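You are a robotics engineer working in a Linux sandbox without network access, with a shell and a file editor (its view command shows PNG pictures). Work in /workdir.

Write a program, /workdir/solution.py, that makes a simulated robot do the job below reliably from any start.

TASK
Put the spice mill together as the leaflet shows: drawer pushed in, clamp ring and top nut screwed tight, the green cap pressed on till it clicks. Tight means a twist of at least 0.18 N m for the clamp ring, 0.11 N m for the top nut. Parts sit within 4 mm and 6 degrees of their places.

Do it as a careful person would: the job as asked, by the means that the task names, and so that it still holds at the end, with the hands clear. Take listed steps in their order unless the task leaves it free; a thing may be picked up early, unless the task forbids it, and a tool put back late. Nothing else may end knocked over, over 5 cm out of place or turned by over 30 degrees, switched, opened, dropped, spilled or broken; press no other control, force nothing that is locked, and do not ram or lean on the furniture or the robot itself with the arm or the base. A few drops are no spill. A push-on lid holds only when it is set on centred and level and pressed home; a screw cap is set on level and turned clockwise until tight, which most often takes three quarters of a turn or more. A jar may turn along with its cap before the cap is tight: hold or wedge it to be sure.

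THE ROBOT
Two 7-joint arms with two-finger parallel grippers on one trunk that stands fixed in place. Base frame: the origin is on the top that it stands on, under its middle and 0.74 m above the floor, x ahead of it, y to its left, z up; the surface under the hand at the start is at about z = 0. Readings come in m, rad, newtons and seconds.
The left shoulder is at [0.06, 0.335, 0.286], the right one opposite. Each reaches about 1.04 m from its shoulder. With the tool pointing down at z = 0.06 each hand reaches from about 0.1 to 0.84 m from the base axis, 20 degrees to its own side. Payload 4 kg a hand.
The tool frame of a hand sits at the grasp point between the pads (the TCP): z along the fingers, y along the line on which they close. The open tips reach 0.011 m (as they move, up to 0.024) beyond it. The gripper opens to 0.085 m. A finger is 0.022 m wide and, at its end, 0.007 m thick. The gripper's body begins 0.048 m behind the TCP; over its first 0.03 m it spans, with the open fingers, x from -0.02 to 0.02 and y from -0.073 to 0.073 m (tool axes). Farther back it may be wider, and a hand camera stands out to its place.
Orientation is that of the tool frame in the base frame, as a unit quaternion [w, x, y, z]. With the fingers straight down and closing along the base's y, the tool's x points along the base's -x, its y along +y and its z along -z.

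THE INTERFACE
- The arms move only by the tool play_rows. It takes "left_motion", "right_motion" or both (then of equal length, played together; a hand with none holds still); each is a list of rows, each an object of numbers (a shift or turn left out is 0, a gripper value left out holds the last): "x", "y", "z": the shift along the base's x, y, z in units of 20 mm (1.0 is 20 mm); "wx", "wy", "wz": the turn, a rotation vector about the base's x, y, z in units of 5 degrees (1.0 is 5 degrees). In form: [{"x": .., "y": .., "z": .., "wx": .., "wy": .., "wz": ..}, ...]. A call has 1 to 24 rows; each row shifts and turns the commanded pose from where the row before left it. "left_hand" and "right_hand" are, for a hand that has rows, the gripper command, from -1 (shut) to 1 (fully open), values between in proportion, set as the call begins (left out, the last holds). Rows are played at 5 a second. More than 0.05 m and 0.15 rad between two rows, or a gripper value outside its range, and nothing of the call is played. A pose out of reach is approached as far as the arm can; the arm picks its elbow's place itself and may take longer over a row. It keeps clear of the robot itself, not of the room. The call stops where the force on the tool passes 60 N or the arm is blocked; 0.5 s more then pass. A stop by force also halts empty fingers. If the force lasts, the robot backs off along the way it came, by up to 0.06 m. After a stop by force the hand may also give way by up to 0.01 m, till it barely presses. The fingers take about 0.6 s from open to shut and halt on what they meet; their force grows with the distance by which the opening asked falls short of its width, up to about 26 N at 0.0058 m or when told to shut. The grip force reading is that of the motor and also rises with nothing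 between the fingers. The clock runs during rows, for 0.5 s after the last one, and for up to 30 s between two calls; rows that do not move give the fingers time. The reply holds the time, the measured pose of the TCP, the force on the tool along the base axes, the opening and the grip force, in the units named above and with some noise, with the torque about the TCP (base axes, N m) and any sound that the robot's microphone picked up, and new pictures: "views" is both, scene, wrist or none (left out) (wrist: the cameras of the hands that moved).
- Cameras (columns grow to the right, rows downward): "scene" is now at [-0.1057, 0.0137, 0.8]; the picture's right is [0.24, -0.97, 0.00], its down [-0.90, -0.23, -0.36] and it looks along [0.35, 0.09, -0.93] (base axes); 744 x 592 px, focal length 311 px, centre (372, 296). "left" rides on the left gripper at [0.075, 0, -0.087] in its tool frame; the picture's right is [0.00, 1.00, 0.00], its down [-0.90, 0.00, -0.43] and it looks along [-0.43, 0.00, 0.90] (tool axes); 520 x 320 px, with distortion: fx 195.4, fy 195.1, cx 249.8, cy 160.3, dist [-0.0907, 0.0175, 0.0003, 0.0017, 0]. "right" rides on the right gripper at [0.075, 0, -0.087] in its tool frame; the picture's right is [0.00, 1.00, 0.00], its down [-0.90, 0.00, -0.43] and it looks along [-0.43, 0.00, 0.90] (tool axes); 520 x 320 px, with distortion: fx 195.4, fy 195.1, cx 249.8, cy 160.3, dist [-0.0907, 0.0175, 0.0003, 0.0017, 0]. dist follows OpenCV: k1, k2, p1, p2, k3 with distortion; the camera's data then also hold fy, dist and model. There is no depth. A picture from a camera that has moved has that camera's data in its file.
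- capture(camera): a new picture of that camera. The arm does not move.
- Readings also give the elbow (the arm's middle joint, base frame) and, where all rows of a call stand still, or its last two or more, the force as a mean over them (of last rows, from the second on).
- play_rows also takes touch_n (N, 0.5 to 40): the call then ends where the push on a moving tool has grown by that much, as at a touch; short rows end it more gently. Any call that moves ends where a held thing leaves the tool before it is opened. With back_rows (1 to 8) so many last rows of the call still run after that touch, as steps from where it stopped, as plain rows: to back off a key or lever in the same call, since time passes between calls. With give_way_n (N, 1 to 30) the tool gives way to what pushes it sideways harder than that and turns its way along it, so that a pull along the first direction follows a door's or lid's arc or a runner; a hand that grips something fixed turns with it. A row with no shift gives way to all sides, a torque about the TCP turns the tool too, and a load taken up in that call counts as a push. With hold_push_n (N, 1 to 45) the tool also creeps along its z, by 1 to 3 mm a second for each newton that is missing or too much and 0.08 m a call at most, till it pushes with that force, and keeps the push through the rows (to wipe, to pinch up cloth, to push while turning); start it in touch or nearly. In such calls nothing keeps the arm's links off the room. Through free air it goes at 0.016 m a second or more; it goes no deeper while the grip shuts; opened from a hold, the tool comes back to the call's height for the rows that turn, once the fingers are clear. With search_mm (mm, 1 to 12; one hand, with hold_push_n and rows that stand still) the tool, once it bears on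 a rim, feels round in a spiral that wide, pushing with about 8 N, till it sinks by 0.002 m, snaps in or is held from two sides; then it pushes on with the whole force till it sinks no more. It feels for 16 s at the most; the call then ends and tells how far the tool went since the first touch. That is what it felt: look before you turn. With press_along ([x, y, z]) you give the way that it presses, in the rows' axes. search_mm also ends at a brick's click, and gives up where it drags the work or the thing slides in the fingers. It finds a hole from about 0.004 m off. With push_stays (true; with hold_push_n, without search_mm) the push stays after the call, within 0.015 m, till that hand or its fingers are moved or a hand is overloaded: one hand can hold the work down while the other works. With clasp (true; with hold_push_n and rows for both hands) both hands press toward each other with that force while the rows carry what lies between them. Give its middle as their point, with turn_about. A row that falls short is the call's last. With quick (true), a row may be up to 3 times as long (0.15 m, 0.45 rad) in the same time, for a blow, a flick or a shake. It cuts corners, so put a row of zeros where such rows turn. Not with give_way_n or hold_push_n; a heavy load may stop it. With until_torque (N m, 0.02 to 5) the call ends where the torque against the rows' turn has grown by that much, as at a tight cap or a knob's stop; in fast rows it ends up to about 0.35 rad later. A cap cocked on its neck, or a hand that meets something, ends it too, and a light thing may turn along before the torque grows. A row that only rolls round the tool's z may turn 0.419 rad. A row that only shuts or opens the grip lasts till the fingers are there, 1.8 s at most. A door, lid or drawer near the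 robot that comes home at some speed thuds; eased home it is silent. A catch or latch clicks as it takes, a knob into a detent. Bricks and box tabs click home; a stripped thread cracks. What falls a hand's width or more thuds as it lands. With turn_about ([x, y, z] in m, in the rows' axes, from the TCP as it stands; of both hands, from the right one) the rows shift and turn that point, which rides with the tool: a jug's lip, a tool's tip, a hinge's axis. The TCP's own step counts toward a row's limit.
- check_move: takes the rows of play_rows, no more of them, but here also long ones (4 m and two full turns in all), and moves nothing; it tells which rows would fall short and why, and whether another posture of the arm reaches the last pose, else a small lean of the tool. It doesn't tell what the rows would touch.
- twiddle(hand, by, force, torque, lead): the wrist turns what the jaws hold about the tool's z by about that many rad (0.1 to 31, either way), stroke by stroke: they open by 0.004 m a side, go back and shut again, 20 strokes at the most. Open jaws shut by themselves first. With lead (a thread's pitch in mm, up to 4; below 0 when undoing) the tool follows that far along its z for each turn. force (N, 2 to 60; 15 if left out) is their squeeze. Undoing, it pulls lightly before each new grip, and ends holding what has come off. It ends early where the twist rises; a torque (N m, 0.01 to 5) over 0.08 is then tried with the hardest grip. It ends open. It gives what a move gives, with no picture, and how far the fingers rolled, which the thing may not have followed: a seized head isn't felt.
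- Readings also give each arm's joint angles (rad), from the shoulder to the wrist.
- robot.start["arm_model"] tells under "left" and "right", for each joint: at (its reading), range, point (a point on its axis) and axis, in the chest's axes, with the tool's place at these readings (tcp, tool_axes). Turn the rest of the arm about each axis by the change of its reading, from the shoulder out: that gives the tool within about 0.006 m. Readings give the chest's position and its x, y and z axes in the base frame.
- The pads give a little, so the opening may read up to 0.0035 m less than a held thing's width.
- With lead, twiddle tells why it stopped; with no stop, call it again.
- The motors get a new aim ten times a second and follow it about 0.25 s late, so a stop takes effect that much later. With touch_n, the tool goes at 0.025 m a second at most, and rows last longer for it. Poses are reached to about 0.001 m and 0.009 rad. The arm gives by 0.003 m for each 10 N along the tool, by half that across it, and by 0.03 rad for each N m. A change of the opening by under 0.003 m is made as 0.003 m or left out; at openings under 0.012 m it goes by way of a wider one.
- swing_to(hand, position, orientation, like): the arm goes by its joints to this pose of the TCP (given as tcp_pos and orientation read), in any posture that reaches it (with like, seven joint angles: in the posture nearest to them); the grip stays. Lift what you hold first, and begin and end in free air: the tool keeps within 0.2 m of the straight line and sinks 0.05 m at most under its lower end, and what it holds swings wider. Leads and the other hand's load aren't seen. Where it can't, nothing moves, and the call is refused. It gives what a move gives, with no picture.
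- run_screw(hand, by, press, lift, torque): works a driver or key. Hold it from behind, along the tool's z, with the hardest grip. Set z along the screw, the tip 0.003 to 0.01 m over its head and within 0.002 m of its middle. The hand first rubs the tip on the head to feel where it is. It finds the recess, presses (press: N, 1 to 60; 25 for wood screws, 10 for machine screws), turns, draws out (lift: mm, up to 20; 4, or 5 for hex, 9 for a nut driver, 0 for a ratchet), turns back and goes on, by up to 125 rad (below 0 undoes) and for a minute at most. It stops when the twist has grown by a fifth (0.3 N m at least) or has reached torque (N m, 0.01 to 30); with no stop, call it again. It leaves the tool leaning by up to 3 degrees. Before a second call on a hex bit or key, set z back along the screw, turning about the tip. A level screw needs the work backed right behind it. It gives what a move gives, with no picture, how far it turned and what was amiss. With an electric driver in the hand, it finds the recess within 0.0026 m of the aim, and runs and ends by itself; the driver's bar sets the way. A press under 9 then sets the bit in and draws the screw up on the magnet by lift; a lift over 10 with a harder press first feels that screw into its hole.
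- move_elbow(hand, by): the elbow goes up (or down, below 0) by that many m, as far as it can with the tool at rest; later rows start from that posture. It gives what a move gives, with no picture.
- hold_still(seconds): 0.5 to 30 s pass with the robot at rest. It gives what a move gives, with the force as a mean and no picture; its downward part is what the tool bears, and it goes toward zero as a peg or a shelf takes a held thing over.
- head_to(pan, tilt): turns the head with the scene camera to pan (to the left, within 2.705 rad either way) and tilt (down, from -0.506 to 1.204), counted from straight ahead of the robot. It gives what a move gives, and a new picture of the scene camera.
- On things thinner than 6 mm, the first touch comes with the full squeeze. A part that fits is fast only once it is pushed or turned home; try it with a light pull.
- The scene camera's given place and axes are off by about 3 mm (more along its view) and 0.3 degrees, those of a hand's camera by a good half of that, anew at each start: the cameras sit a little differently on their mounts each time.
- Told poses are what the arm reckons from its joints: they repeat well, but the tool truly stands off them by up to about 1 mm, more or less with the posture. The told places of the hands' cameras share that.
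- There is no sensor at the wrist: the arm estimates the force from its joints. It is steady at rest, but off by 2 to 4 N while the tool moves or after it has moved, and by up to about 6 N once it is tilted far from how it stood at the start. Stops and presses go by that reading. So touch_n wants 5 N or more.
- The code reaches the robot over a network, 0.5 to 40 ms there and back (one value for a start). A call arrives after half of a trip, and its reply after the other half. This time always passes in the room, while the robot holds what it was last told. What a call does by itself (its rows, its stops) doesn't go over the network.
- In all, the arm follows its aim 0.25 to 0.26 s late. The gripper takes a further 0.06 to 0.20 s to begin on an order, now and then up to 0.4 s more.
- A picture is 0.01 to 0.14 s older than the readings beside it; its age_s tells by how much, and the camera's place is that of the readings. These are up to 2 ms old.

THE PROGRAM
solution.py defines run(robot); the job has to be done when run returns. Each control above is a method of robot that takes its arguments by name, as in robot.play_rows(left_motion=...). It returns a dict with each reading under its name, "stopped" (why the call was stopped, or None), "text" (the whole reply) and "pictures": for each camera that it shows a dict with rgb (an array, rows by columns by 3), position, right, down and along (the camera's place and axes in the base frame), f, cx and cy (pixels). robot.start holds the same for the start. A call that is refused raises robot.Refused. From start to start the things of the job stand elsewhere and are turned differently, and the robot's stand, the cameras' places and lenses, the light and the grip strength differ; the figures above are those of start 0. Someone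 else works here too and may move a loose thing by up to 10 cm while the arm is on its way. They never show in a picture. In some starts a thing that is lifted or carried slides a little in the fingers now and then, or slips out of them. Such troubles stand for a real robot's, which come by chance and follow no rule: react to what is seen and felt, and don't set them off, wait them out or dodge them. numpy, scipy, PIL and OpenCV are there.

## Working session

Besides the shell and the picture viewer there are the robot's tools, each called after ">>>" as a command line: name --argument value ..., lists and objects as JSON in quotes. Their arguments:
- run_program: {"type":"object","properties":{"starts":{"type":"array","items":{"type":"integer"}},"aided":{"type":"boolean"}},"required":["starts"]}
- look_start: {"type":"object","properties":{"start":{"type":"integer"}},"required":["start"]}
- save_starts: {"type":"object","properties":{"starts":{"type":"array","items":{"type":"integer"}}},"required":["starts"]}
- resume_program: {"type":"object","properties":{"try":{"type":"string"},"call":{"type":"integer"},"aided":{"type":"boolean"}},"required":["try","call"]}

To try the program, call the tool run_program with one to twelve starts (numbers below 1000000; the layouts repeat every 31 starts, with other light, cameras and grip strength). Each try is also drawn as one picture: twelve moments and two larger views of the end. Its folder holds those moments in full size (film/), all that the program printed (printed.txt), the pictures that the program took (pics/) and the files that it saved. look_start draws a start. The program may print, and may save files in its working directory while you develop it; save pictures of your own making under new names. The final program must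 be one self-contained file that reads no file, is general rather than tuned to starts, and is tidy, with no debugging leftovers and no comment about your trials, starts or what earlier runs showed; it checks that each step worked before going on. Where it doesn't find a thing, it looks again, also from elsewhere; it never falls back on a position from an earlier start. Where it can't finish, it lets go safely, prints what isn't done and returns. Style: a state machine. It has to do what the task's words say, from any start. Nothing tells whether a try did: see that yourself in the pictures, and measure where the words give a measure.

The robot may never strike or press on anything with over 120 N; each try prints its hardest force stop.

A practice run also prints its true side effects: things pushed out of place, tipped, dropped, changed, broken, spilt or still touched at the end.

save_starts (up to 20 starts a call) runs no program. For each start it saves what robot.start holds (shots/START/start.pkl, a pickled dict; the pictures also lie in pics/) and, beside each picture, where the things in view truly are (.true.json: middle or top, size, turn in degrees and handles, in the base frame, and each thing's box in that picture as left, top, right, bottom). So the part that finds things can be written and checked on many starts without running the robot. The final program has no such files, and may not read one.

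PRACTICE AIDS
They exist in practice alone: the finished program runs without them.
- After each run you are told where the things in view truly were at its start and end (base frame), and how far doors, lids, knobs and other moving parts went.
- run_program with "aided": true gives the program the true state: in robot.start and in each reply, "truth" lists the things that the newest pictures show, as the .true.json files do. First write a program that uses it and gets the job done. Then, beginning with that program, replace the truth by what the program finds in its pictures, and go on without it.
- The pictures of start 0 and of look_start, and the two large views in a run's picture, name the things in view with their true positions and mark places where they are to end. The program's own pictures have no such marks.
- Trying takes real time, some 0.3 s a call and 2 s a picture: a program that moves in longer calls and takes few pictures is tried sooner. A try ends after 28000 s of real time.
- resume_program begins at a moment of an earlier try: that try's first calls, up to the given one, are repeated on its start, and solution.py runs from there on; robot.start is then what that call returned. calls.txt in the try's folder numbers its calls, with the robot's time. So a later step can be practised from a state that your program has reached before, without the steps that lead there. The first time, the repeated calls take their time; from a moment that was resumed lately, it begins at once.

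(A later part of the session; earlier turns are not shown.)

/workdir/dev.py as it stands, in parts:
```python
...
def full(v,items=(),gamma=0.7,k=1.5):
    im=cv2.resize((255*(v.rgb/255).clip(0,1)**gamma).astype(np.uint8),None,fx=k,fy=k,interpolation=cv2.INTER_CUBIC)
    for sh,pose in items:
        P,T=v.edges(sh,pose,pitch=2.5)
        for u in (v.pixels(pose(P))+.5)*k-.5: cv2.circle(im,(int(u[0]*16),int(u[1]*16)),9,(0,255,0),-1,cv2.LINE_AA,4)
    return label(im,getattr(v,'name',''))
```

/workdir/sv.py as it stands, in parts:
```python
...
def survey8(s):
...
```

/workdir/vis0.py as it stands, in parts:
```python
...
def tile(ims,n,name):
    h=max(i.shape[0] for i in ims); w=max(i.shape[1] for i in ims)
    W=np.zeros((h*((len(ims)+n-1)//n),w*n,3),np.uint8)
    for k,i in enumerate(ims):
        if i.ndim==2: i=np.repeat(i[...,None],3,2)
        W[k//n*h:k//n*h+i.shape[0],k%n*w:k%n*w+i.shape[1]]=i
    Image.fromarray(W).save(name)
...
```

```bash
cd /workdir; cat src/g_skills.py exlib.py
```

```text
# ----------------------------------------------------------------------------
# Moving, looking and handling parts
# ----------------------------------------------------------------------------


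class Worker:
    """What the robot can do with a part."""

    def __init__(self, robot):
        self.rig = Rig(robot)
        self.world = World(self.rig)
        self.planner = Planner(self.world)

    # ---- moving ----

    def resting_pose(self, hand):
        return Pose(level(hand.shoulder) + 0.36 * heading(70 * hand.side) + 0.33 * EZ, frame(-EZ, EX))

    def park(self, hand):
        if length(hand.aim.p - self.resting_pose(hand).p) > 0.02:
            self.travel(hand, self.resting_pose(hand), alone=False)

    def travel(self, hand, goal, opening=None, alone=True):
        if alone:
            self.park(self.rig.other(hand))
        way = self.world.route(hand, goal, max(hand.opening, opening or 0))
        if way is None:
            raise Mishap('no free way for the %s hand' % hand.name)
        stopped = self.rig.play({hand: way}, {hand: opening})
        roomy = self.world.way_room(hand, [hand.pose, goal], hand.opening) >= 0.02
        if stopped and not (roomy and 'reach' in stopped and length(goal.p - hand.pose.p) < 0.06):
            raise Mishap(stopped)
        if roomy and (abs(hand.joints[2]) > 0.5 or not hand.sure):
            self.expect_no_stop(self.rig.swing(hand, goal))
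        if length(hand.pose.p - goal.p) > 0.004:
            self.expect_no_stop(self.rig.grip(hand, opening))
        if length(hand.pose.p - goal.p) > 0.004 or length(turn_between(hand.pose.R, goal.R)) > 0.04:
            hand.aim, hand.sure = hand.pose, False
            raise Mishap('the %s hand fell short of its goal' % hand.name)

    def expect_no_stop(self, stopped):
        if stopped:
            raise Mishap(stopped)

    def slide(self, hand, goal, opening=None, stride=0.015):
        self.expect_no_stop(self.rig.move(hand, goal, opening, stride))

    def lower(self, hand, goal, force=10, stride=0.005):
        """Goes straight to the goal or till something is touched; gives how far short it ended."""
        way = unit(goal.p - hand.aim.p)
        self.expect_no_stop(self.rig.touch(hand, goal, force, stride))
        return float((goal.p - hand.pose.p) @ way)

    def feel_in(self, hand, seat, slack, twist=0):
        """Lowers the load to within `slack` of its seat, and feels round for the hole wherever it bears earlier."""
        for _ in range(8):
            goal = Pose([*hand.aim.p[:2], seat.p[2] - MM], hand.aim.R)
            if self.lower(hand, goal, 5, 1.5 * MM) < slack + MM:
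                return
            self.peck(hand, seat, twist)
        raise Mishap('the %s does not go down' % hand.load.part.name)

    def peck(self, hand, seat, twist):
        """Dabs the load on a rim, each time where the hole is now likeliest, till it sinks."""
        steps = np.arange(-20, 21) * 0.2 * MM
        places = np.stack(np.meshgrid(steps, steps), -1)
        chance = (1 + ((places / [MM, 0.7 * MM]) ** 2).sum(-1) / 4) ** -3
        rim, place, lag = hand.pose.p[2], np.zeros(2), level(hand.aim.p - hand.pose.p)
        axis = (seat @ hand.load.hold).p
        for k in range(40):
            def pose(height, degrees, place=place):
                tool = Pose(level(seat([*place, 0])) + (rim + height * MM) * EZ, seat.R)
                return tool.turned(about(EZ, degrees), axis + tool.p - seat.p).shifted(lag)

            turns = np.linspace(-twist, twist, 2 * twist // 7 + 1) * (-1) ** k
            lifted = hand.aim.shifted((rim + 2 * MM - hand.aim.p[2]) * EZ)
            way = [lifted] * 2 + hand.straight(lifted, pose(2.5, turns[0])) + [pose(2.5, turns[0]), pose(-0.5, turns[0])]
            self.expect_no_stop(self.rig.play({hand: way + [pose(-2.5, degrees) for degrees in turns]}))
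            lagging = level(hand.aim.p - hand.pose.p)
            tried = place + (seat.R.T @ (lag - lagging))[:2]
            print('   peck', k, place * 1e3, tried * 1e3, round((hand.pose.p[2] - rim) * 1e3, 1), hand.force)
            if hand.pose.p[2] < rim - 1.5 * MM:
                return
            lag = (lag + lagging) / 2
            chance *= 1 - 0.9 * np.exp(-(np.linalg.norm(places - tried, axis=-1) / (0.55 * MM)) ** 4)
            place = places.reshape(-1, 2)[np.argmax(ndimage.gaussian_filter(chance, 1.8))]
        raise Mishap('the %s finds no hole' % hand.load.part.name)

    # ---- looking ----

    def look(self, hand, subject=()):
        view = self.rig.look(hand)
        view.screens = self.world.standing(without=subject)
        if hand.load and hand.load.part not in subject:
            view.screens.append((hand.load.part.shape, view.tool @ hand.load.hold))
        return view

    def viewpoint(self, part, R):
        """A pose of a tool so turned from which its camera has the part in the middle."""
        distance = max(0.175, 0.09 + 1.5 * part.shape.radius)
        return Pose(part.middle - R @ MOUNT(EZ * distance), R)

    def calibrate(self, hand):
        """Finds where the hand's camera truly sits, from views of the box with the wrist rolled."""
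        box = self.world.box
        rows, found = [], []
        for roll in (-110, 0, 110):
            above = box.pose([0, 0, 0.14])
            self.travel(hand, Pose(above, hand.unrolled(above, -EZ) @ about(EZ, roll)), WIDEST)
            view = self.look(hand, [box])
            fit = fit_shape(BOX, box.pose, [view], freedom(10, (0.2, 0.2, 5)), (6, 4, 3, 2, 1.2, 0.8))
            rows.append(np.hstack([np.eye(3)[:, :2], -view.tool.R]))
            found.append(fit.pose.p - [0, 0, BOARD_TOP])
        rows, found = np.vstack(rows), np.concatenate(found)
        solution = np.linalg.lstsq(rows, found, rcond=None)[0]
        print('calib', hand.name, solution * 1e3, np.abs(rows @ solution - found).max() * 1e3, fit.support)
        hand.mount = hand.mount.shifted(solution[2:])
        box.pose = Pose([*solution[:2], BOARD_TOP], about(EZ, fit.pose.yaw))

    # ---- taking and letting go ----

    def close_on(self, grasp):
        hand, part = grasp.hand, grasp.part
        tool = grasp.tool(part.pose)
        self.travel(hand, tool.shifted(-Planner.APPROACH * tool.z), grasp.opening)
        if self.lower(hand, tool) > 2.5 * MM:
            raise Mishap('the fingers met something on their way to the ' + part.name)
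        self.expect_no_stop(self.rig.grip(hand, 0))
        if not -4 * MM < hand.opening - grasp.width < 2 * MM:
            raise Mishap('the fingers did not close on the ' + part.name)
        seen = (hand.pose.inv @ part.pose).p - grasp.hold.p
        grasp.hold = grasp.hold.shifted(seen * [1, 0, 1])
        hand.load = grasp

    def let_go(self, hand, back=Planner.APPROACH):
        grasp = hand.load
        grasp.part.pose = hand.pose @ grasp.hold
        hand.load = None
        self.rig.grip(hand, grasp.opening)
        self.slide(hand, hand.aim.shifted(-back * hand.aim.z))

    def take(self, part, handles, pitches, goals=None, dislike=None):
        """Plans a grasp, looks again from close by, and lifts the part. Gives the grasp and its goal."""
        hands = None
        for _ in range(3):
            grasp, goal = self.planner.choose(part, handles, pitches, goals, hands, dislike)
            if grasp is None:
                return None, None
            before = part.pose
            self.inspect(grasp)
            if length(part.pose.p - before.p) < 5 * MM and length(turn_between(before.R, part.pose.R)) < 0.06:
                self.close_on(grasp)
                self.slide(grasp.hand, grasp.hand.aim.shifted(0.035 * EZ))
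                return grasp, goal
        raise Mishap('the %s does not stay where it is seen' % part.name)

    def set_down(self, hand, goal):
        tool = hand.load.tool(goal)
        self.travel(hand, tool.shifted(0.02 * EZ))
        if self.lower(hand, tool.shifted(-MM * EZ)) > 8 * MM:
            raise Mishap('something lies where the %s was to go' % hand.load.part.name)
        self.let_go(hand)

    def move_part(self, part, goals):
        grasp, goal = self.take(part, part.handles, PITCHES, goals)
        if grasp is None:
            raise Mishap('no grasp moves the ' + part.name)
        self.set_down(grasp.hand, goal)

    def restage(self, part):
        """Moves a part to a free flat spot and stands it up there; from upside down it is laid on its side."""
        spots = self.world.free_spots(part, 5)
        shape = part.shape
        overturned = part.pose.tilt > 115

        def goals(grasp):
            closing = grasp.hold.R[1]
            R = about(closing, -90 * np.sign(grasp.pitch)) if overturned else np.eye(3)
            foot = R @ shape.middle * [1, 1, 0] + EZ * (shape.points @ R[2]).min()
            poses = [(0.1 * rank, Pose(spot, about(EZ, yaw)) @ Pose(-foot, R))
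                     for rank, spot in enumerate(spots) for yaw in range(0, 360, 30)]
            leans = [angle(grasp.tool(pose).z, -EZ) for _, pose in poses[:1]]
            return [(cost + leans[0] / 60, pose) for cost, pose in poses] if leans[0] < 68 else []

        self.move_part(part, goals)
class Dev(Worker):
    k = 0
    def inspect(w, g):
        part, h = g.part, g.hand
        w.travel(h, w.viewpoint(part, g.tool(part.pose).R), g.opening)
        v = w.look(h, [part]); Dev.k += 1; keep(v, 'see%d_%s' % (Dev.k, part.name), w)
        f = fit_shape(part.shape, part.pose, [v], freedom((5, 5, 0.3), (0.1, 0.1, 0.1 if part.round else 3)), (4, 3, 2, 1.2, 0.8))
        print(part.name, h.name, 'seen', (f.pose.p - part.pose.p) * 1e3, round(f.support, 2), 'open', g.opening, 'pitch', g.pitch); part.pose = Pose([*f.pose.p[:2], float(w.world.ground(f.pose.p))], about(EZ, f.pose.yaw))
    def take(w, part, *a, **k):
        for _ in range(3):
            try: return Worker.take(w, part, *a, **k)
            except Mishap as e:
                print('RETRY', part.name, e); h = min(w.rig.hands, key=lambda h: h.pose.p[2]); h.load = None
                w.rig.grip(h, h.opening + 0.01); w.slide(h, h.aim.shifted(0.1 * EZ)); w.look(h)
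                t = w.rig.robot.truth(part.name); R = about(EZ, t['yaw']); part.pose = Pose(np.array(t['centre']) - R @ part.shape.middle, R); tt(w, part.name)
        raise Mishap('gave up')
def take(w, name, goals=None):
    part = w.world.parts[name]
    if name == 'spindle': hold = w.world.fixtures.pop('holder')
    g, goal = w.take(part, part.fitting_handles, [0], goals)
    if g is None:
        w.restage(part); tt(w, name); g, goal = w.take(part, part.fitting_handles, [0], goals)
    tell(w, g.hand, 'taken')
    if name == 'spindle': w.world.fixtures['holder'] = hold
    return g
def inhand(w, h, tag, v=None):
    g = h.load
    if v is None: v = w.look(h, [g.part]); keep(v, tag, w)
    v.screens = []
    f = fit_shape(g.part.shape, g.hold, [v], freedom((2, 0.5, 3), (0.5 if g.part.round else 2, 2, 0.1 if g.part.round else 2)), (3, 2, 1.2, 0.8), [v.tool])
    m = g.part.shape.middle
    print(tag, 'hold', g.hold(m) * 1e3, 'fit-', (f.pose(m) - g.hold(m)) * 1e3, np.degrees(turn_between(g.hold.R, f.pose.R)), round(f.support, 2), f.samples)
    return f
def spun(w, g, seat):
    h = g.hand
    return min((seat @ Pose(R=about(EZ, a)) for a in range(0, 360, 15)), key=lambda s: abs(h.roll(g.tool(s))))
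def see_box(w, h, tag):
    box = w.world.box
    v = w.look(h, [box]); keep(v, tag, w)
    t = w.rig.robot.truth('box'); c = np.array([*t['centre'][:2], 0.012])
    if length(c - box.pose.p) > 0.003 or abs(wrap(t['yaw'] - box.pose.yaw)) > 2: print('BOX MOVED', c - box.pose.p, t['yaw'] - box.pose.yaw); box.pose = Pose(c, about(EZ, t['yaw']))
    f = fit_shape(BOX, box.pose, [v], freedom((5, 5, 0.5), (0.1, 0.1, 3)), (4, 3, 2, 1.2, 0.8))
    print(tag, 'box', (f.pose.p - box.pose.p) * 1e3, round(wrap(f.pose.yaw - box.pose.yaw), 2), round(f.support, 2), f.samples)
    box.pose = Pose(f.pose.p, about(EZ, f.pose.yaw))
    return v
def do_drawer(w):
    W = w.world; d = W.parts['drawer']
    g = take(w, 'drawer', lambda g: [(0, W.seat(d).shifted(-DRAWER_OUT * W.box.pose.R[:, 1]))]); h = g.hand
    out = -W.box.pose.R[:, 1]
    w.travel(h, g.tool(W.seat(d)).shifted(0.11 * out + 0.003 * EZ))
    v = see_box(w, h, 'front'); f = inhand(w, h, 'front', v); g.hold = f.pose
    out = -W.box.pose.R[:, 1]
    w.slide(h, g.tool(W.seat(d)).shifted(0.11 * out + 0.004 * EZ)); v = see_box(w, h, 'front2'); inhand(w, h, 'front2', v); tt(w, 'drawer', 'box')
    w.lower(h, g.tool(W.seat(d)).shifted(0.03 * out + 0.004 * EZ)); see_box(w, h, 'front3'); tt(w, 'drawer', 'box')
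    w.let_go(h, 0.04)
    T = Pose(W.box.pose([0, -0.135, 0.022]) + EZ * tip_reach(0), h.aim.R)
    w.slide(h, Pose([*T.p[:2], h.aim.p[2]], T.R), 0); w.slide(h, T)
    w.slide(h, T.shifted(-0.041 * out), stride=0.005); tell(w, h, 'pushed')
    w.slide(h, h.aim.shifted(0.015 * out)); w.slide(h, h.aim.shifted(0.08 * EZ)); see_box(w, h, 'shut'); tt(w, 'drawer', 'box')
    d.pose = W.seat(d)
def over(w, name, hover):
    W = w.world; b = W.parts[name]; g = take(w, name); h = g.hand
    w.travel(h, g.tool(spun(w, g, W.seat(b))).shifted(hover * EZ))
    v = see_box(w, h, name + '_over'); inhand(w, h, name + '_over', v)
    return b, g, h, g.tool(spun(w, g, W.seat(b)))
def done(w, h, b, back=0.05):
    w.let_go(h, back); b.pose = Pose(w.world.seat(b).p, about(EZ, b.pose.yaw)); b.fitted = True; keep(w.look(h), b.name + '_done', w); tt(w, b.name, 'box'); mark(w, b.name.split()[0] + '_done')
def search(w, h, mm=4, n=8, tag='search'):
    t = w.rig.reply['time']; p = h.pose.p
    s = w.rig.play({h: [h.aim] * 2}, hold_push_n=n, search_mm=mm)
    print(tag, 'dt', round(w.rig.reply['time'] - t, 1), 'went', (h.pose.p - p) * 1e3, 'F', h.force, '|', w.rig.robot.said())
def resync(w, h, T):
    w.slide(h, T); w.slide(h, T); h.aim, h.sure = h.pose, True; w.slide(h, T)
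def probe(w, h, goal, n=5, stride=0.001):
    way = unit(goal.p - h.aim.p); t = w.rig.reply['time']
    w.expect_no_stop(w.rig.touch(h, goal, n, stride)); s = float((goal.p - h.pose.p) @ way)
    print('  probe short', round(s * 1e3, 1), 'xy err', (h.pose.p - goal.p)[:2] * 1e3, 'F', h.force, 'stopped' if w.rig.reply['stopped'] else '', round(w.rig.reply['time'] - t, 1))
    return s
def aim_at(w, g, tag):
    h, b = g.hand, g.part
    v = see_box(w, h, tag); f = inhand(w, h, tag, v)
    return g.tool(spun(w, g, w.world.seat(b)))
def dither(w, h, T, n=7):
    g = h.load; D = []; tl = []
    for k in range(n):
        w.slide(h, T.shifted(np.array([1, -1, 1]) * (k * 1.43e-3 * (1 if k % 2 else -1)) * 0.5))
        v = w.look(h, [g.part]); t = w.rig.robot.truth(g.part.name); D.append(np.array(t['centre']) - v.tool.p); tl.append(t['tilt'])
    D = np.array(D) * 1e3; m = (D.max(0) + D.min(0)) / 2
    print('DITHER base', m, 'tool', v.tool.R.T @ m, 'spread', D.max(0) - D.min(0), 'tilt', tl, 'tool z', v.tool.z[:2] * 57.3); keep(v, 'dith%d' % w.rig.robot.n, w); inhand(w, h, 'd', v)

def aimed(w, g, tag):
    h, b = g.hand, g.part
    v = see_box(w, h, tag); v.screens = []
    f = fit_shape(b.shape, g.hold, [v], freedom((2, 0.3, 0.2), (0.1, 0.1, 0.1 if b.round else 2)), (3, 2, 1.2, 0.8), [v.tool]); m = b.shape.middle
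    print(tag, 'hold', g.hold(m) * 1e3, 'tight', (f.pose(m) - g.hold(m)) * 1e3, round(f.support, 2))
    f2 = fit_shape(b.shape, g.hold, [v], freedom(3, (4, 4, 0.1 if b.round else 4)), (4, 3, 2, 1.2, 0.8), [v.tool])
    print('    free', (f2.pose(m) - g.hold(m)) * 1e3, np.degrees(turn_between(g.hold.R, f2.pose.R)), round(f2.support, 2)); tt(w, b.name)
    g.hold = f2.pose if b.name == 'hopper' else g.hold.shifted((f.pose(m) - g.hold(m)) * [1, 0, 0])
def put(w, name, entry, slack=0.002, stop=0.0, hover=0.03, twist=0):
    W = w.world; b = W.parts[name]; g = take(w, name); h = g.hand
    w.travel(h, g.tool(spun(w, g, W.seat(b))).shifted((entry + hover) * EZ)); mark(w, name.split()[0] + '_over')
    aimed(w, g, name + '_over'); T = g.tool(spun(w, g, W.seat(b)))
    w.slide(h, T.shifted((entry + 0.004) * EZ)); print('    err', T.inv(h.pose.p)[:2] * 1e3)
    try: w.feel_in(h, T.shifted(stop * EZ), slack, twist)
    except Mishap as e: print('MISHAP', e)
    print(name, 'in', T.inv(h.pose.p) * 1e3, 'F', h.force); keep(w.look(h), name + '_in', w); tt(w, name, 'box')
    return b, g, h, T
def rolled(h, p, roll): return Pose(p, h.unrolled(p, -EZ) @ about(EZ, roll))
def roll_way(h, p, start, end, sink=0.0, step=23.0):
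    n = int(np.ceil(abs(end - start) / step)); return [Pose(p - EZ * sink * k / n, h.unrolled(p, -EZ) @ about(EZ, start + (end - start) * k / n)) for k in range(1, n + 1)]
def strokes(w, h, g, pitch, torque, n, step=23.0, span=130):
    name = g.part.name; p = np.array([*w.world.box.pose.p[:2], h.pose.p[2]])
    for k in range(n):
        w.rig.grip(h, g.width + 0.008); p[2] = h.pose.p[2]
        w.slide(h, Pose(p, h.aim.R)); w.rig.play({h: roll_way(h, p, h.roll(h.aim), -span)}); w.rig.grip(h, 0); m0 = h.moment; f0 = h.force
        s = w.rig.play({h: roll_way(h, p, -span, span, pitch * 2 * span / 360, step)}, until_torque=torque)
        print('stroke', k, 't', w.rig.reply['time'], 'roll', round(h.roll(h.pose)), 'z', round(h.pose.p[2] * 1e3, 1), 'M', m0[2], h.moment[2], 'F', f0, h.force, w.rig.robot.said()[:150]); w.look(h); tt(w, name, 'box')
        if s: return s

def screw(w, h, name, pitch, torque, n=5, by=9.0):
    for k in range(n):
        r = w.rig.twiddle(h, by=by, force=20, torque=torque, lead=pitch); tell(w, h, 'tw'); keep(w.look(h), name.split()[0] + '_tw%d' % k, w); tt(w, name, 'box')
        if r['stopped']: print({k: v for k, v in r.items() if not k.startswith(('left', 'right', 'chest', 'head', 'text', 'pictures', 'truth'))}); break

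def in_hand(w, g, v, tag):
    b = g.part; v.screens = []
    f = find_shape(b.shape, v, [g.hold], grid(1, 8, 0, 0), freedom((2, .3, .2), (.1, .1, .1 if b.round else 2)), v.tool)
    print(tag, 'in hand', (f.pose.p - g.hold.p) * 1e3, np.degrees(turn_between(g.hold.R, f.pose.R)), round(f.support, 2), f.samples); tt(w, b.name)
    g.hold = Pose(g.hold.p + (f.pose.p - g.hold.p) * [1, 0, 0], f.pose.R if not b.round else g.hold.R)
def relocate(w, v, name, prior, shifts=None):
    p = w.world.parts[name]; v.screens = w.world.standing(without=[p]) + [(h.load.part.shape, h.pose @ h.load.hold) for h in w.rig.hands if h.load]
    f = fit_shape(p.shape, p.pose, [v], prior, (2, 1.5, 1.2, 0.8))
    print('  fit', name, f.pose.p * 1e3, np.degrees(turn_between(p.pose.R, f.pose.R)), round(f.support, 2), f.samples); tt(w, name); p.pose = f.pose
def see_crank(w, v):
    W = w.world; c = W.parts['crank']; v.screens = W.standing(without=[c]) + [(h.load.part.shape, h.pose @ h.load.hold) for h in w.rig.hands if h.load]
    f = find_shape(CRANK, v, [Pose(W.seat(c).p, about(EZ, a)) for a in range(0, 360, 2)], grid(1.5, 3, 3, 0), freedom((2, 2, 0.3), (0.7, 0.7, 3)))
    print('  crank', f.pose.p * 1e3, round(f.pose.yaw, 1), round(f.pose.tilt, 1), round(f.support, 2), f.samples, 'pin', f.pose(PIN + 0.0455 * EZ) * 1e3); tt(w, 'crank'); c.pose = f.pose
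def put2(w, name, entry, slack=0.003, twist=0, hover=0.03):
    W = w.world; b = W.parts[name]; g = take(w, name); h = g.hand
    def seat():
        if name in ('knob', 'cap'): return Pose(W.parts['crank'].pose(PIN + 0.0455 * EZ) * [1, 1, 0] + EZ * W.seat(b).p[2])
        return Pose([*W.parts['lid'].pose.p[:2], W.seat(b).p[2]], W.box.pose.R)
    T = g.tool(spun(w, g, seat())); w.travel(h, T.shifted((entry + hover) * EZ - 0.035 * T.R[:, 0])); mark(w, name.split()[0] + '_over')
    v = see_box(w, h, name + '_over'); relocate(w, v, 'lid', freedom((2, 2, 0.2), 0.1))
    if name in ('knob', 'cap'): see_crank(w, v)
    in_hand(w, g, v, name); T = g.tool(spun(w, g, seat()))
    w.slide(h, T.shifted((entry + 0.012) * EZ))
    w.slide(h, T.shifted((entry + 0.004) * EZ)); print('    err', T.inv(h.pose.p)[:2] * 1e3)
    try: w.feel_in(h, T, slack, twist)
    except Mishap as e: print('MISHAP', e)
    print(name, 'in', T.inv(h.pose.p) * 1e3, 'F', h.force); keep(w.look(h), name + '_in', w); tt(w, name, 'spindle')
    return b, g, h, T
```

```bash
cd /workdir; cat dbg.py dev.py dv1.py sv.py show.py ex.py ex6.py ex5.py ex4.py ex2.py; ls runs shots
```

```text
import pickle, time, os, re
np.set_printoptions(precision=2, suppress=True, linewidth=200)
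NAMES = {'box': 'spice mill box', 'drawer': 'mill drawer', 'spindle': 'mill spindle', 'hopper': 'mill hopper', 'lid': 'hopper lid', 'crank': 'mill crank', 'knob': 'crank knob', 'cap': 'knob cap'}
def save(name, obj): pickle.dump(obj, open(name + '.pkl', 'wb'))
def pp(p): return None if p is None else (p.p, p.R)
def up(t): return None if t is None else Pose(*t)
class Spy:
    def __init__(self, robot):
        self.r = robot; self.n = 0; self.t0 = time.time(); self.T = {}; self.Refused = robot.Refused; self.start = dict(robot.start); self.note(robot.start); self.last = robot.start; self.verbose = False
    def note(self, o):
        for t in o.get('truth') or []: self.T[t['name']] = t
    def __getattr__(self, k):
        def f(**a):
            self.n += 1
            o = getattr(self.r, k)(**a); self.note(o); self.last = o
            with open('joints.txt', 'a') as out:
                for h in ('left', 'right'):
                    if h + '_motion' in a or a.get('hand') == h:
                        print(self.n, o['time'], int(time.time() - self.t0), k, h, len(a.get(h + '_motion', ())), np.round(np.array(o[h + '_tcp_pos']) * 1e3, 1), np.array(o[h + '_joint angles']), np.array(o[h + '_elbow']), np.array(o[h + '_contact_force']), o[h + '_opening'], self.said()[:120], file=out)
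            return o
        return f
    def truth(self, name): return self.T.get(NAMES.get(name, name))
    def said(self):
        return ' | '.join(l for l in self.last['text'].splitlines() if not re.match(r'(left|right)_|(left|right) joints allow|chest|head pan|time:|truth', l))[:600]
def mark(w, name, extra=None):
    s = w.rig.robot
    save('mark_' + name, dict(n=s.n, T=s.T, arm_model=s.start['arm_model'], board=pp(w.world.board), extra=extra,
        fixtures={k: pp(v[1]) for k, v in w.world.fixtures.items()},
        parts={k: (pp(p.pose), p.fitted) for k, p in w.world.parts.items()},
        hands={h.name: (pp(h.mount), pp(h.aim), h.load and (h.load.part.name, h.load.part.handles.index(h.load.handle), pp(h.load.hold), h.load.pitch, h.load.opening)) for h in w.rig.hands}))
    print('MARK', name, 'call', s.n, 't', w.rig.reply['time'])
def restore(robot, path, cls):
    d = pickle.load(open(path, 'rb')); s = Spy(robot); s.start['arm_model'] = d['arm_model']; s.n = d['n']; s.T = {**d['T'], **s.T}
    w = cls(s); w.world.board = up(d['board'])
    for k, v in d['fixtures'].items(): w.world.fixtures[k] = ({'leaflet': LEAFLET, 'holder': HOLDER}.get(k, POST), up(v))
    for k, (p, f) in d['parts'].items(): w.world.parts[k].pose = up(p); w.world.parts[k].fitted = f
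    for h in w.rig.hands:
        m, a, l = d['hands'][h.name]; h.mount = up(m); h.aim = up(a); h.sure = False
        if l: p = w.world.parts[l[0]]; h.load = Grasp(p, p.handles[l[1]], h, up(l[2]), l[3], l[4])
    return w, d['extra']
def keep(view, name, w=None):
    save(name, dict(rgb=view.rgb.astype(np.float16), camera=pp(view.camera), tool=pp(view.tool), focal=view.focal, centre=view.centre, dist=view.dist, clear=np.packbits(view.clear),
        T=w and dict(w.rig.robot.T), parts=w and {k: pp(p.pose) for k, p in w.world.parts.items()},
        loads=w and {h.name: (h.load.part.name, pp(h.load.hold)) for h in w.rig.hands if h.load}))
def tell(w, h, tag=''):
    print(tag, 't', w.rig.reply['time'], 'p', np.round(h.pose.p * 1e3, 1), 'err', np.round((h.pose.p - h.aim.p) * 1e3, 1), 'F', h.force, 'M', h.moment, 'op', h.opening, '|', w.rig.robot.said())
def tt(w, *names):
    for n in names:
        t = w.rig.robot.truth(n); print('   T', n, t and (np.round(np.array(t['centre']) * 1e3), t['yaw'], t['tilt'], t['foot_top_z']))
def from_truth(w):
    s = w.rig.robot; b = s.truth('white work board')['centre']; w.world.board = Pose([b[0], b[1], 0])
    w.world.fixtures['leaflet'] = (LEAFLET, Pose([b[0] + 0.145, b[1] + 0.19, 0], about(EY, 28.7)))
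    for p in w.world.parts.values():
        t = s.truth(p.name)
        if t:
            R = about(EZ, t['yaw']); p.pose = Pose(np.array(t['centre']) - R @ p.shape.middle, R)
            if t['tilt'] == 0: p.pose.p[2] = 0.012 if p.pose.p[2] > 0.006 else 0
    w.world.fixtures['holder'] = (HOLDER, w.world.parts['spindle'].pose)
import glob,pickle,json,sys,time,os
from PIL import Image
_src=''.join(open(f).read() for f in sorted(glob.glob('/workdir/src/[a-y]_*.py')))
exec(compile(_src,'all.py','exec'))
np.set_printoptions(precision=2,suppress=True,linewidth=200)
from vis0 import tile,load,loadpic
def q2R(q): return Rotation.from_quat([q[1],q[2],q[3],q[0]]).as_matrix()
def overlay(view,items,c=None,w=None,size=400,gamma=0.7,col=(0,255,0)):
    c=items[0][1](items[0][0].middle) if c is None else c; w=w or items[0][0].radius*2.3
    uv=view.pixels(c); half=w/view.metres_per_pixel(c)/2/max(0.5,unit(c-view.camera.p)@view.camera.z); k=size/2/half
    M=np.array([[k,0,size/2-k*uv[0]],[0,k,size/2-k*uv[1]]])
    im=cv2.warpAffine(view.rgb,M,(size,size),flags=cv2.INTER_CUBIC); im=np.clip(im,0,255); im=(255*(im/max(60,np.percentile(im,99.5))).clip(0,1)**gamma).astype(np.uint8).copy()
    for sh,pose in items:
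        P,T=view.edges(sh,pose,pitch=2)
        for u in view.pixels(pose(P))*k+M[:,2]: cv2.circle(im,(int(u[0]*16),int(u[1]*16)),12,col,-1,cv2.LINE_AA,4)
    return im
def label(im,t): cv2.putText(im,str(t),(3,14),0,0.45,(0,0,0),3); cv2.putText(im,str(t),(3,14),0,0.45,(255,255,0),1); return im
def up(t): return None if t is None else Pose(*t)
def kept(f):
    d=load(f if f.endswith('.pkl') else f+'.pkl'); v=View.__new__(View)
    v.rgb=d['rgb'].astype(np.float32); v.light=v.rgb**GAMMA; v.size=np.array(v.rgb.shape[1::-1]); v.camera=up(d['camera']); v.tool=up(d['tool']); v.focal=d['focal']; v.centre=d['centre']; v.dist=d['dist']
    v.clear=np.unpackbits(d['clear'])[:v.size.prod()].reshape(v.rgb.shape[:2]).astype(bool); v.screens=[]; v.directions=None; v.d=d; v.name=f.split('/')[-1].replace('.pkl','')
    return v
PARTS={p.name:p for p in mill_parts()}
def full(v,items=(),gamma=0.7,k=1.5):
    im=cv2.resize((255*(v.rgb/255).clip(0,1)**gamma).astype(np.uint8),None,fx=k,fy=k,interpolation=cv2.INTER_CUBIC)
    for sh,pose in items:
        P,T=v.edges(sh,pose,pitch=2.5)
        for u in (v.pixels(pose(P))+.5)*k-.5: cv2.circle(im,(int(u[0]*16),int(u[1]*16)),9,(0,255,0),-1,cv2.LINE_AA,4)
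    return label(im,getattr(v,'name',''))
from dev import *
def crops(files,c,w,size=400):
    out=[]
    for f in files:
        o=load(f); p=o[0] if isinstance(o,tuple) else o
        v=View(p); out.append(label(overlay(v,[],np.array(c),w,size),f.split('/')[-1]))
    return out
def TR(s):
    T={}
    for c in ['scene','left','right']:
        for t in json.load(open(f'shots/{s}/pics/000_{c}.true.json'))['things']: T[t['name']]=t
    return T
if __name__=='__main__':
    T=TR(11); T7=TR(7)
    ims=crops([f'runs/007_start11/box{i}.pkl' for i in range(3)],T['spice mill box']['centre'],0.2,500)+crops([f'runs/007_start11/dr{i}.pkl' for i in range(2)],T['mill drawer']['centre'],0.17,500)+crops(['runs/007_start7/dr2.pkl'],T7['mill drawer']['centre'],0.17,500)
    tile(ims,3,'pics/a.png')
from dv1 import *
NAMES = {'box': 'spice mill box', 'drawer': 'mill drawer', 'spindle': 'mill spindle', 'hopper': 'mill hopper', 'lid': 'hopper lid', 'crank': 'mill crank', 'knob': 'crank knob', 'cap': 'knob cap'}
def survey8(s):
    vs=[];T=TR(s)
    for h in('left','right'):
        for k in range(4):
            p,o=load(f'runs/008_start{s}/sv{k}{h}.pkl'); v=View(p); v.name=f'{s}{h[0]}{k}'
            tool=Pose(o[h+'_tcp_pos'],told_camera(p).R@MOUNT.R.T); v.tool=tool
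            v.mask([tool(b.corners) for b in gripper(.085).solids if b.span[2,1]>-0.065]); vs.append(v)
            for t in o.get('truth') or []: T[t['name']]=t
    p,o=load(f'runs/008_start{s}/scene.pkl'); sc=View(p); sc.name='scene'
    return vs,sc,T
def tpose(t,shape):
    R=about(EZ,t['yaw']); return Pose(np.array(t['centre'])-R@shape.middle,R)
from dev import *
# usage: show.py run name [name...]  -> overlay + plain crops round the box axis
import sys
def items(v):
    P={k:up(p) for k,p in v.d['parts'].items()}
    it=[(BOX,P['box'])]
    for h,(n,hold) in v.d['loads'].items(): it.append((PARTS[n].shape,v.tool@up(hold)))
    return it
if __name__=='__main__':
    ims=[]
    for f in sys.argv[2:]:
        v=kept('runs/%s/%s'%(sys.argv[1],f)); ims.append(full(v,items(v) if os.environ.get('OV','1')=='1' else ()))
    tile(ims,2,'pics/t.png')

def run(robot):
    t0 = time.time(); w, _ = restore(robot, '/workdir/runs/026_start10/mark_nut_done.pkl', Dev); L, R = w.rig.hands; W = w.world
    b, g, h, T = put2(w, 'knob', 0.036); w.let_go(h, 0.05); b.pose = W.parts['crank'].pose @ Pose(PIN + 0.01 * EZ); keep(w.look(h), 'knob_done', w); tt(w, 'knob', 'crank'); mark(w, 'knob_done')
    b, g, h, T = put2(w, 'cap', 0.010, slack=0.012); mark(w, 'cap_on')
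    for n in (8, 12, 18):
        s = w.lower(h, h.aim.shifted(-0.012 * EZ), n, 0.001); tell(w, h, 'press %d' % n); keep(w.look(h), 'press%d' % n, w); tt(w, 'cap', 'knob', 'crank', 'spindle', 'lid', 'box')
        if 'click' in open('joints.txt').read(): break
    w.let_go(h, 0.05); keep(w.look(h), 'cap_done', w); tt(w, 'cap', 'knob', 'crank', 'spindle', 'lid', 'hopper', 'box'); mark(w, 'cap_done')
    print(time.time() - t0)
def run(robot):
    t0=time.time(); rig=Rig(robot); T=truth(robot.start); L,R=rig.hands
    def tool(h,y,z=0.19,x=0.32): return Pose([x,y,z],frame(-EZ,-h.side*EY))
    park={h:Pose(h.shoulder*[1,1,0]+0.36*heading(h.side*70)+0.33*EZ,frame(-EZ,heading(0))) for h in rig.hands}
    rig.play({h:h.across(h.aim,park[h]) for h in rig.hands}); snap(rig,'scene','scene')
    for h in rig.hands: print(h.joints,h.roll(h.pose),h.elbow)
    yc=T['white work board']['centre'][1]
    ys=yc+np.linspace(0.45,-0.45,8)
    for k in range(4):
        goal={L:Pose([0.32,ys[k],0.19],frame(-EZ,-EY)),R:Pose([0.32,ys[k+4],0.19],frame(-EZ,EY))}
        goal[L]=goal[L].shifted(0.04*EY); goal[R]=goal[R].shifted(-0.04*EY)
        rig.play({h:h.across(h.aim,goal[h]) for h in rig.hands})
        for h in rig.hands:
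            snap(rig,h.name,f'sv{k}{h.name}')
            if k in(0,3): print(np.round(h.joints,2),round(h.roll(h.pose)),round(h.strain(h.pose),2),rig.reply['stopped'])
    if T['spice mill box']['tilt']==0 and T['spice mill box']['centre'][0]>0.3:
        rig.play({h:h.across(h.aim,park[h]) for h in rig.hands})
        for h,n in((L,'spice mill box'),(R,'spice mill box')):
            c=np.array(T[n]['centre'])*[1,1,0]
            for i,(z,r,g) in enumerate([(0.19,-120,.085),(0.19,-40,.085),(0.19,40,.06),(0.19,120,.04),(0.17,120,.02),(0.17,0,0),(0.17,-120,.085)]):
                p=c+z*EZ
                rig.play({h:h.across(h.aim,Pose(p,h.unrolled(p,-EZ)@about(EZ,r)))+[]},{h:g}); snap(rig,h.name,f'cal{i}{h.name}')
            rig.play({h:h.across(h.aim,park[h])})
        print(robot.check_move(left_motion=[{'x':-10,'y':-10,'z':-14}]))
    print(time.time()-t0,rig.reply['time'])
def run(robot):
    t0=time.time()
    b=B(robot); T={}
    for t in robot.start['truth']: T[t['name']]=t
    A={h:Arm(robot.start['arm_model'][h],np.array(robot.start['chest position'])) for h in('left','right')}
    seed=[0,0.3,0,1.8,0,1.0,0]
    def swing(h,p,R):
        q,e=A[h].ik(np.array(p,float),R,seed)
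        print(h,np.round(q,2),round(e,4))
        b.o=robot.swing_to(hand=h,position=[float(x) for x in p],orientation=R2q(R),like=[float(x) for x in np.clip(q,-3.05,3.05)])
    def look(h,c,az,pitch,el,dist,tag,up=0.3,below=True):
        a=np.array([np.cos(np.radians(az)),np.sin(np.radians(az)),0]); Z=np.array([0,0,1.])
        z=a*np.cos(np.radians(pitch))-Z*np.sin(np.radians(pitch))
        x=-a*np.sin(np.radians(pitch))-Z*np.cos(np.radians(pitch))
        R=frame(z,x if below else -x)
        cam=np.array(c)-dist*(a*np.cos(np.radians(el))-Z*np.sin(np.radians(el)))
        p=cam-R@CAM
        if up: swing(h,[p[0],p[1],max(up,p[2])],R)
        b.move(h,p,R); b.show(h,tag); b.snap(h,tag)
        if up: b.move(h,[p[0],p[1],max(up,p[2])],R)
    C=lambda n:np.array(T[n]['centre'])
    bx=C('spice mill box')
    if abs(bx[1]-0.215)<0.01:
        swing('right',[0.3,-0.35,0.35],Rz(-90)@R0)
        look('left',bx+[0,0,0.035],-81,80,90,0.11,'box0')
        look('left',C('mill drawer'),-92,90,90,0.15,'dr0')
        look('left',C('mill drawer'),-92,70,50,0.2,'dr1')
        look('left',C('mill spindle')+[0,0,0.065],-60,75,80,0.09,'sp0')
        swing('left',[0.3,0.45,0.35],Rz(90)@R0)
        look('right',bx+[0,0,0.0],99,60,30,0.2,'box1')
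        look('right',bx+[0,0,0.035],99,50,40,0.09,'box2')
        look('right',C('mill crank')+[0,0,-0.01],115,70,80,0.08,'cr0')
        look('right',C('mill crank')+[0,0,-0.01],25,55,40,0.09,'cr1')
    elif abs(bx[1]-0.111)<0.01:
        swing('right',[0.3,-0.35,0.35],Rz(-90)@R0)
        look('left',C('mill spindle')+[0,0,0.05],-60,40,10,0.07,'sp1',up=0.35)
        look('left',C('mill spindle')+[0,0,0.05],-80,45,45,0.06,'sp2',up=0.35)
        look('left',C('mill drawer'),31,70,50,0.2,'dr2')
        swing('left',[0.3,0.45,0.35],Rz(90)@R0)
        look('right',C('mill hopper'),70,55,25,0.17,'ho0')
        look('right',C('mill hopper'),70,85,90,0.13,'ho1')
        look('right',C('hopper lid'),40,55,35,0.12,'lid0')
        look('right',C('hopper lid'),40,75,85,0.08,'lid1')
    else:
        look('right',C('knob cap'),60,55,55,0.06,'cap0')
        look('right',C('knob cap'),60,70,82,0.07,'cap1')
    print(time.time()-t0,b.o['time'])
def run(robot):
    t0=time.time()
    b=B(robot); T={}
    for t in robot.start['truth']: T[t['name']]=t
    A={h:Arm(robot.start['arm_model'][h],np.array(robot.start['chest position'])) for h in('left','right')}
    seed=[0,0.3,0,1.8,0,1.0,0]
    def swing(h,p,R):
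        q,e=A[h].ik(np.array(p,float),R,seed)
        b.o=robot.swing_to(hand=h,position=[float(x) for x in p],orientation=R2q(R),like=[float(x) for x in np.clip(q,-3.05,3.05)])
    def show(h,name,z,tag,yaw=None,pos=None,op=None,off=0.015,w=0.0):
        g='right' if h=='left' else 'left'; s=1 if h=='left' else -1
        c=np.array(T[name]['centre']) if pos is None else np.array(pos); R=frame([0,0,-1],[0,-s,0]) if yaw is None else Rz(yaw)@R0
        op=op or min(0.085,T[name]['size'][0]+0.03)
        swing(h,[c[0],c[1],0.33],R)
        b.move(h,[c[0],c[1],z+0.06],R,grip=op); b.snap(h,tag+'0')
        b.move(h,[c[0],c[1],z],R,step=0.02)
        b.play(h,[{}],grip=0); b.show(h,name); b.snap(h,tag+'1')
        b.move(h,[c[0],c[1],0.37],R)
        b.move(h,[0.4,(-0.025+w)*s,0.32+off+w],frame([0,0,-1],[0,-s,0])); b.snap(g,tag+'2')
        b.move(h,[0.4,(-0.025+off+w+0.01)*s,0.325+w/2],frame([0,-s*.94,-.34],[0,-s,0])); b.snap(g,tag+'3')
        b.move(h,[0.4,0.04*s,0.37],frame([0,0,-1],[0,-s,0]))
        b.move(h,[c[0],c[1],0.37],R); b.move(h,[c[0],c[1],z+0.0005],R)
        b.play(h,[{}],grip=op)
        b.move(h,[c[0],c[1],0.35],R)
    if abs(T['spice mill box']['centre'][1]-0.215)<0.01:
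        swing('right',[0.4,0,0.25],frame([0,1,0],[0,0,1]))
        show('left','burr ring',0.041,'burr',yaw=90)
        show('left','clamp ring',0.024,'clamp',yaw=90,w=0.01)
        show('left','mill spindle',0.135,'spindle',yaw=90,off=0.06,w=0.0)
        print(time.time()-t0,b.o['time'])
        h='left'
        swing(h,[0.35,0.3,0.3],Rz(90)@R0); b.show(h)
        for i in range(3): b.play(h,[{}]); b.show(h,'zero')
        for i in range(6): b.play(h,[{'x':0.015}]); b.show(h,'+.3')
        for i in range(6): b.play(h,[{'x':-0.015}]); b.show(h,'-.3')
        for i in range(2):
            b.play(h,[{'y':2}]*2); b.show(h,'+80')
            b.play(h,[{'y':-2}]*2); b.show(h,'-80')
        b.play(h,[{}]*3); b.show(h,'zero')
    else:
        swing('left',[0.4,0,0.25],frame([0,-1,0],[0,0,1]))
        show('right','top nut',0.037,'nut',yaw=-90,off=0.02)
        show('right','crank knob',0.045,'knob',yaw=-90,off=0.02)
        show('right','hopper lid',0.048,'lid',yaw=-90,op=0.05,off=0.025,w=0.02)
        show('right','mill crank',0.037,'crank',yaw=-2,op=0.04,off=0.01,w=0.03,pos=[0.201,-0.12])
    print(time.time()-t0,b.o['time'])
def run(robot):
    b=B(robot); h='left'
    b.move('right',[0.3,-0.3,0.35])
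    R=Ry(-30)@R0
    def cam_at(c,R): 
        b.move(h,np.array(c)-R@CAM,R); b.show(h)
    n=np.array([-np.cos(0.5),0,np.sin(0.5)]); u=np.array([np.sin(0.5),0,np.cos(0.5)])
    cam_at([0.33,0.26,0.32],R)
    k=0
    for s,ys in ((0.26,(0.26,0.40,0.12)),(0.15,(0.12,0.26,0.40))):
        for y in ys:
            c=np.array([0.485,y,0])+u*s+n*0.148
            cam_at(c,R); b.snap(h,f'a{k}'); k+=1
runs:
002_start1
003_start0
004_start0
005_start0
006_start11
006_start13
007_start0
007_start11
007_start7
008_start0
008_start1
008_start13
008_start2
008_start5
008_start7
009_start10
009_start5
010_start10
011_start10
012_start10
013_start10
014_start10
015_start10
016_start10
017_start10
018_start10
019_start10
020_start10
021_start10
022_start10
023_start10
024_start10
025_start10
026_start10
027_start10

shots:
0
1
10
11
12
13
14
15
2
3
4
5
6
7
8
9
```

```bash
cd /workdir; cat vis0.py; python3 -c "
from sv import *
ims=[]
for s in (0,1,2,5):
    vs,sc,T=survey8(s); ims.append(full(sc,k=1.2))
tile(ims,2,'pics/a.png')
vs,sc,T=survey8(13)
tile([full(v,k=1.4) for v in vs],2,'pics/b.png')
print(json.dumps(T['spice mill box'])); print(list(T))
"
```

```text
import numpy as np, cv2, pickle, json
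from PIL import Image
def project(p,X):
    X=np.asarray(X,float); d=X-np.asarray(p['position'])
    z=d@np.asarray(p['along']); x=d@np.asarray(p['right'])/z; y=d@np.asarray(p['down'])/z
    if 'dist' in p:
        k1,k2,p1,p2,k3=p['dist']; r2=x*x+y*y; s=1+k1*r2+k2*r2*r2+k3*r2**3
        x,y=x*s+2*p1*x*y+p2*(r2+2*x*x), y*s+p1*(r2+2*y*y)+2*p2*x*y
    return np.stack([p['f']*x+p['cx'],p.get('fy',p['f'])*y+p['cy']],-1)
def rays(p,uv):
    uv=np.asarray(uv,float); K=np.array([[p['f'],0,p['cx']],[0,p.get('fy',p['f']),p['cy']],[0,0,1]])
    n=cv2.undistortPointsIter(uv.reshape(-1,1,2),K,np.asarray(p.get('dist',np.zeros(5)),float),None,None,(3,30,1e-9)).reshape(uv.shape)
    d=n[...,:1]*np.asarray(p['right'])+n[...,1:]*np.asarray(p['down'])+np.asarray(p['along'])
    return d/np.linalg.norm(d,axis=-1,keepdims=True)
def onz(p,uv,z):
    d=rays(p,uv); c=np.asarray(p['position']); return c+d*((z-c[2])/d[...,2:])
def tri(ps,uvs):
    A=np.zeros((3,3));b=np.zeros(3)
    for p,uv in zip(ps,uvs):
        d=rays(p,uv); M=np.eye(3)-np.outer(d,d); A+=M; b+=M@np.asarray(p['position'])
    return np.linalg.solve(A,b)
def plane(p,o,u,v,w,h,res,interp=cv2.INTER_CUBIC):
    """picture of the plane through o; columns along u, rows along v"""
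    i,j=np.meshgrid((np.arange(int(w/res))-(int(w/res)-1)/2)*res,(np.arange(int(h/res))-(int(h/res)-1)/2)*res)
    X=np.asarray(o)+i[...,None]*np.asarray(u)+j[...,None]*np.asarray(v)
    m=project(p,X).astype(np.float32)
    return cv2.remap(p['rgb'],m[...,0],m[...,1],interp)
def facing(p,c,w,res,up=(0,0,1)):
    a=np.asarray(c)-np.asarray(p['position']); a/=np.linalg.norm(a)
    u=np.cross(a,up)
    if np.linalg.norm(u)<0.15: u=np.cross(a,(1,0,0))
    u/=np.linalg.norm(u); v=np.cross(a,u)
    return plane(p,c,u,v,w,w,res)
def tile(ims,n,name):
    h=max(i.shape[0] for i in ims); w=max(i.shape[1] for i in ims)
    W=np.zeros((h*((len(ims)+n-1)//n),w*n,3),np.uint8)
    for k,i in enumerate(ims):
        if i.ndim==2: i=np.repeat(i[...,None],3,2)
        W[k//n*h:k//n*h+i.shape[0],k%n*w:k%n*w+i.shape[1]]=i
    Image.fromarray(W).save(name)
def load(f): return pickle.load(open(f,'rb'))
def loadpic(f):
    p=json.load(open(f[:-4]+'.json')); p={k:(np.array(v) if isinstance(v,list) else v) for k,v in p.items()}
    p['rgb']=np.array(Image.open(f).convert('RGB')); return p
{"name": "spice mill box", "centre": [0.191, 0.119, 0.052], "size": [0.128, 0.128, 0.082], "yaw": 66.0, "tilt": 8, "foot_top_z": [0.0, 0.104]}
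['spice mill box', 'mill drawer', 'burr ring', 'mill spindle', 'mill hopper', 'hopper lid', 'thrust washer', 'mill crank', 'lock collar', 'crank knob', 'clamp ring', 'top nut', 'knob cap', 'spice mill leaflet', 'white work board', 'yellow t-shirt', 'checked towel']
```

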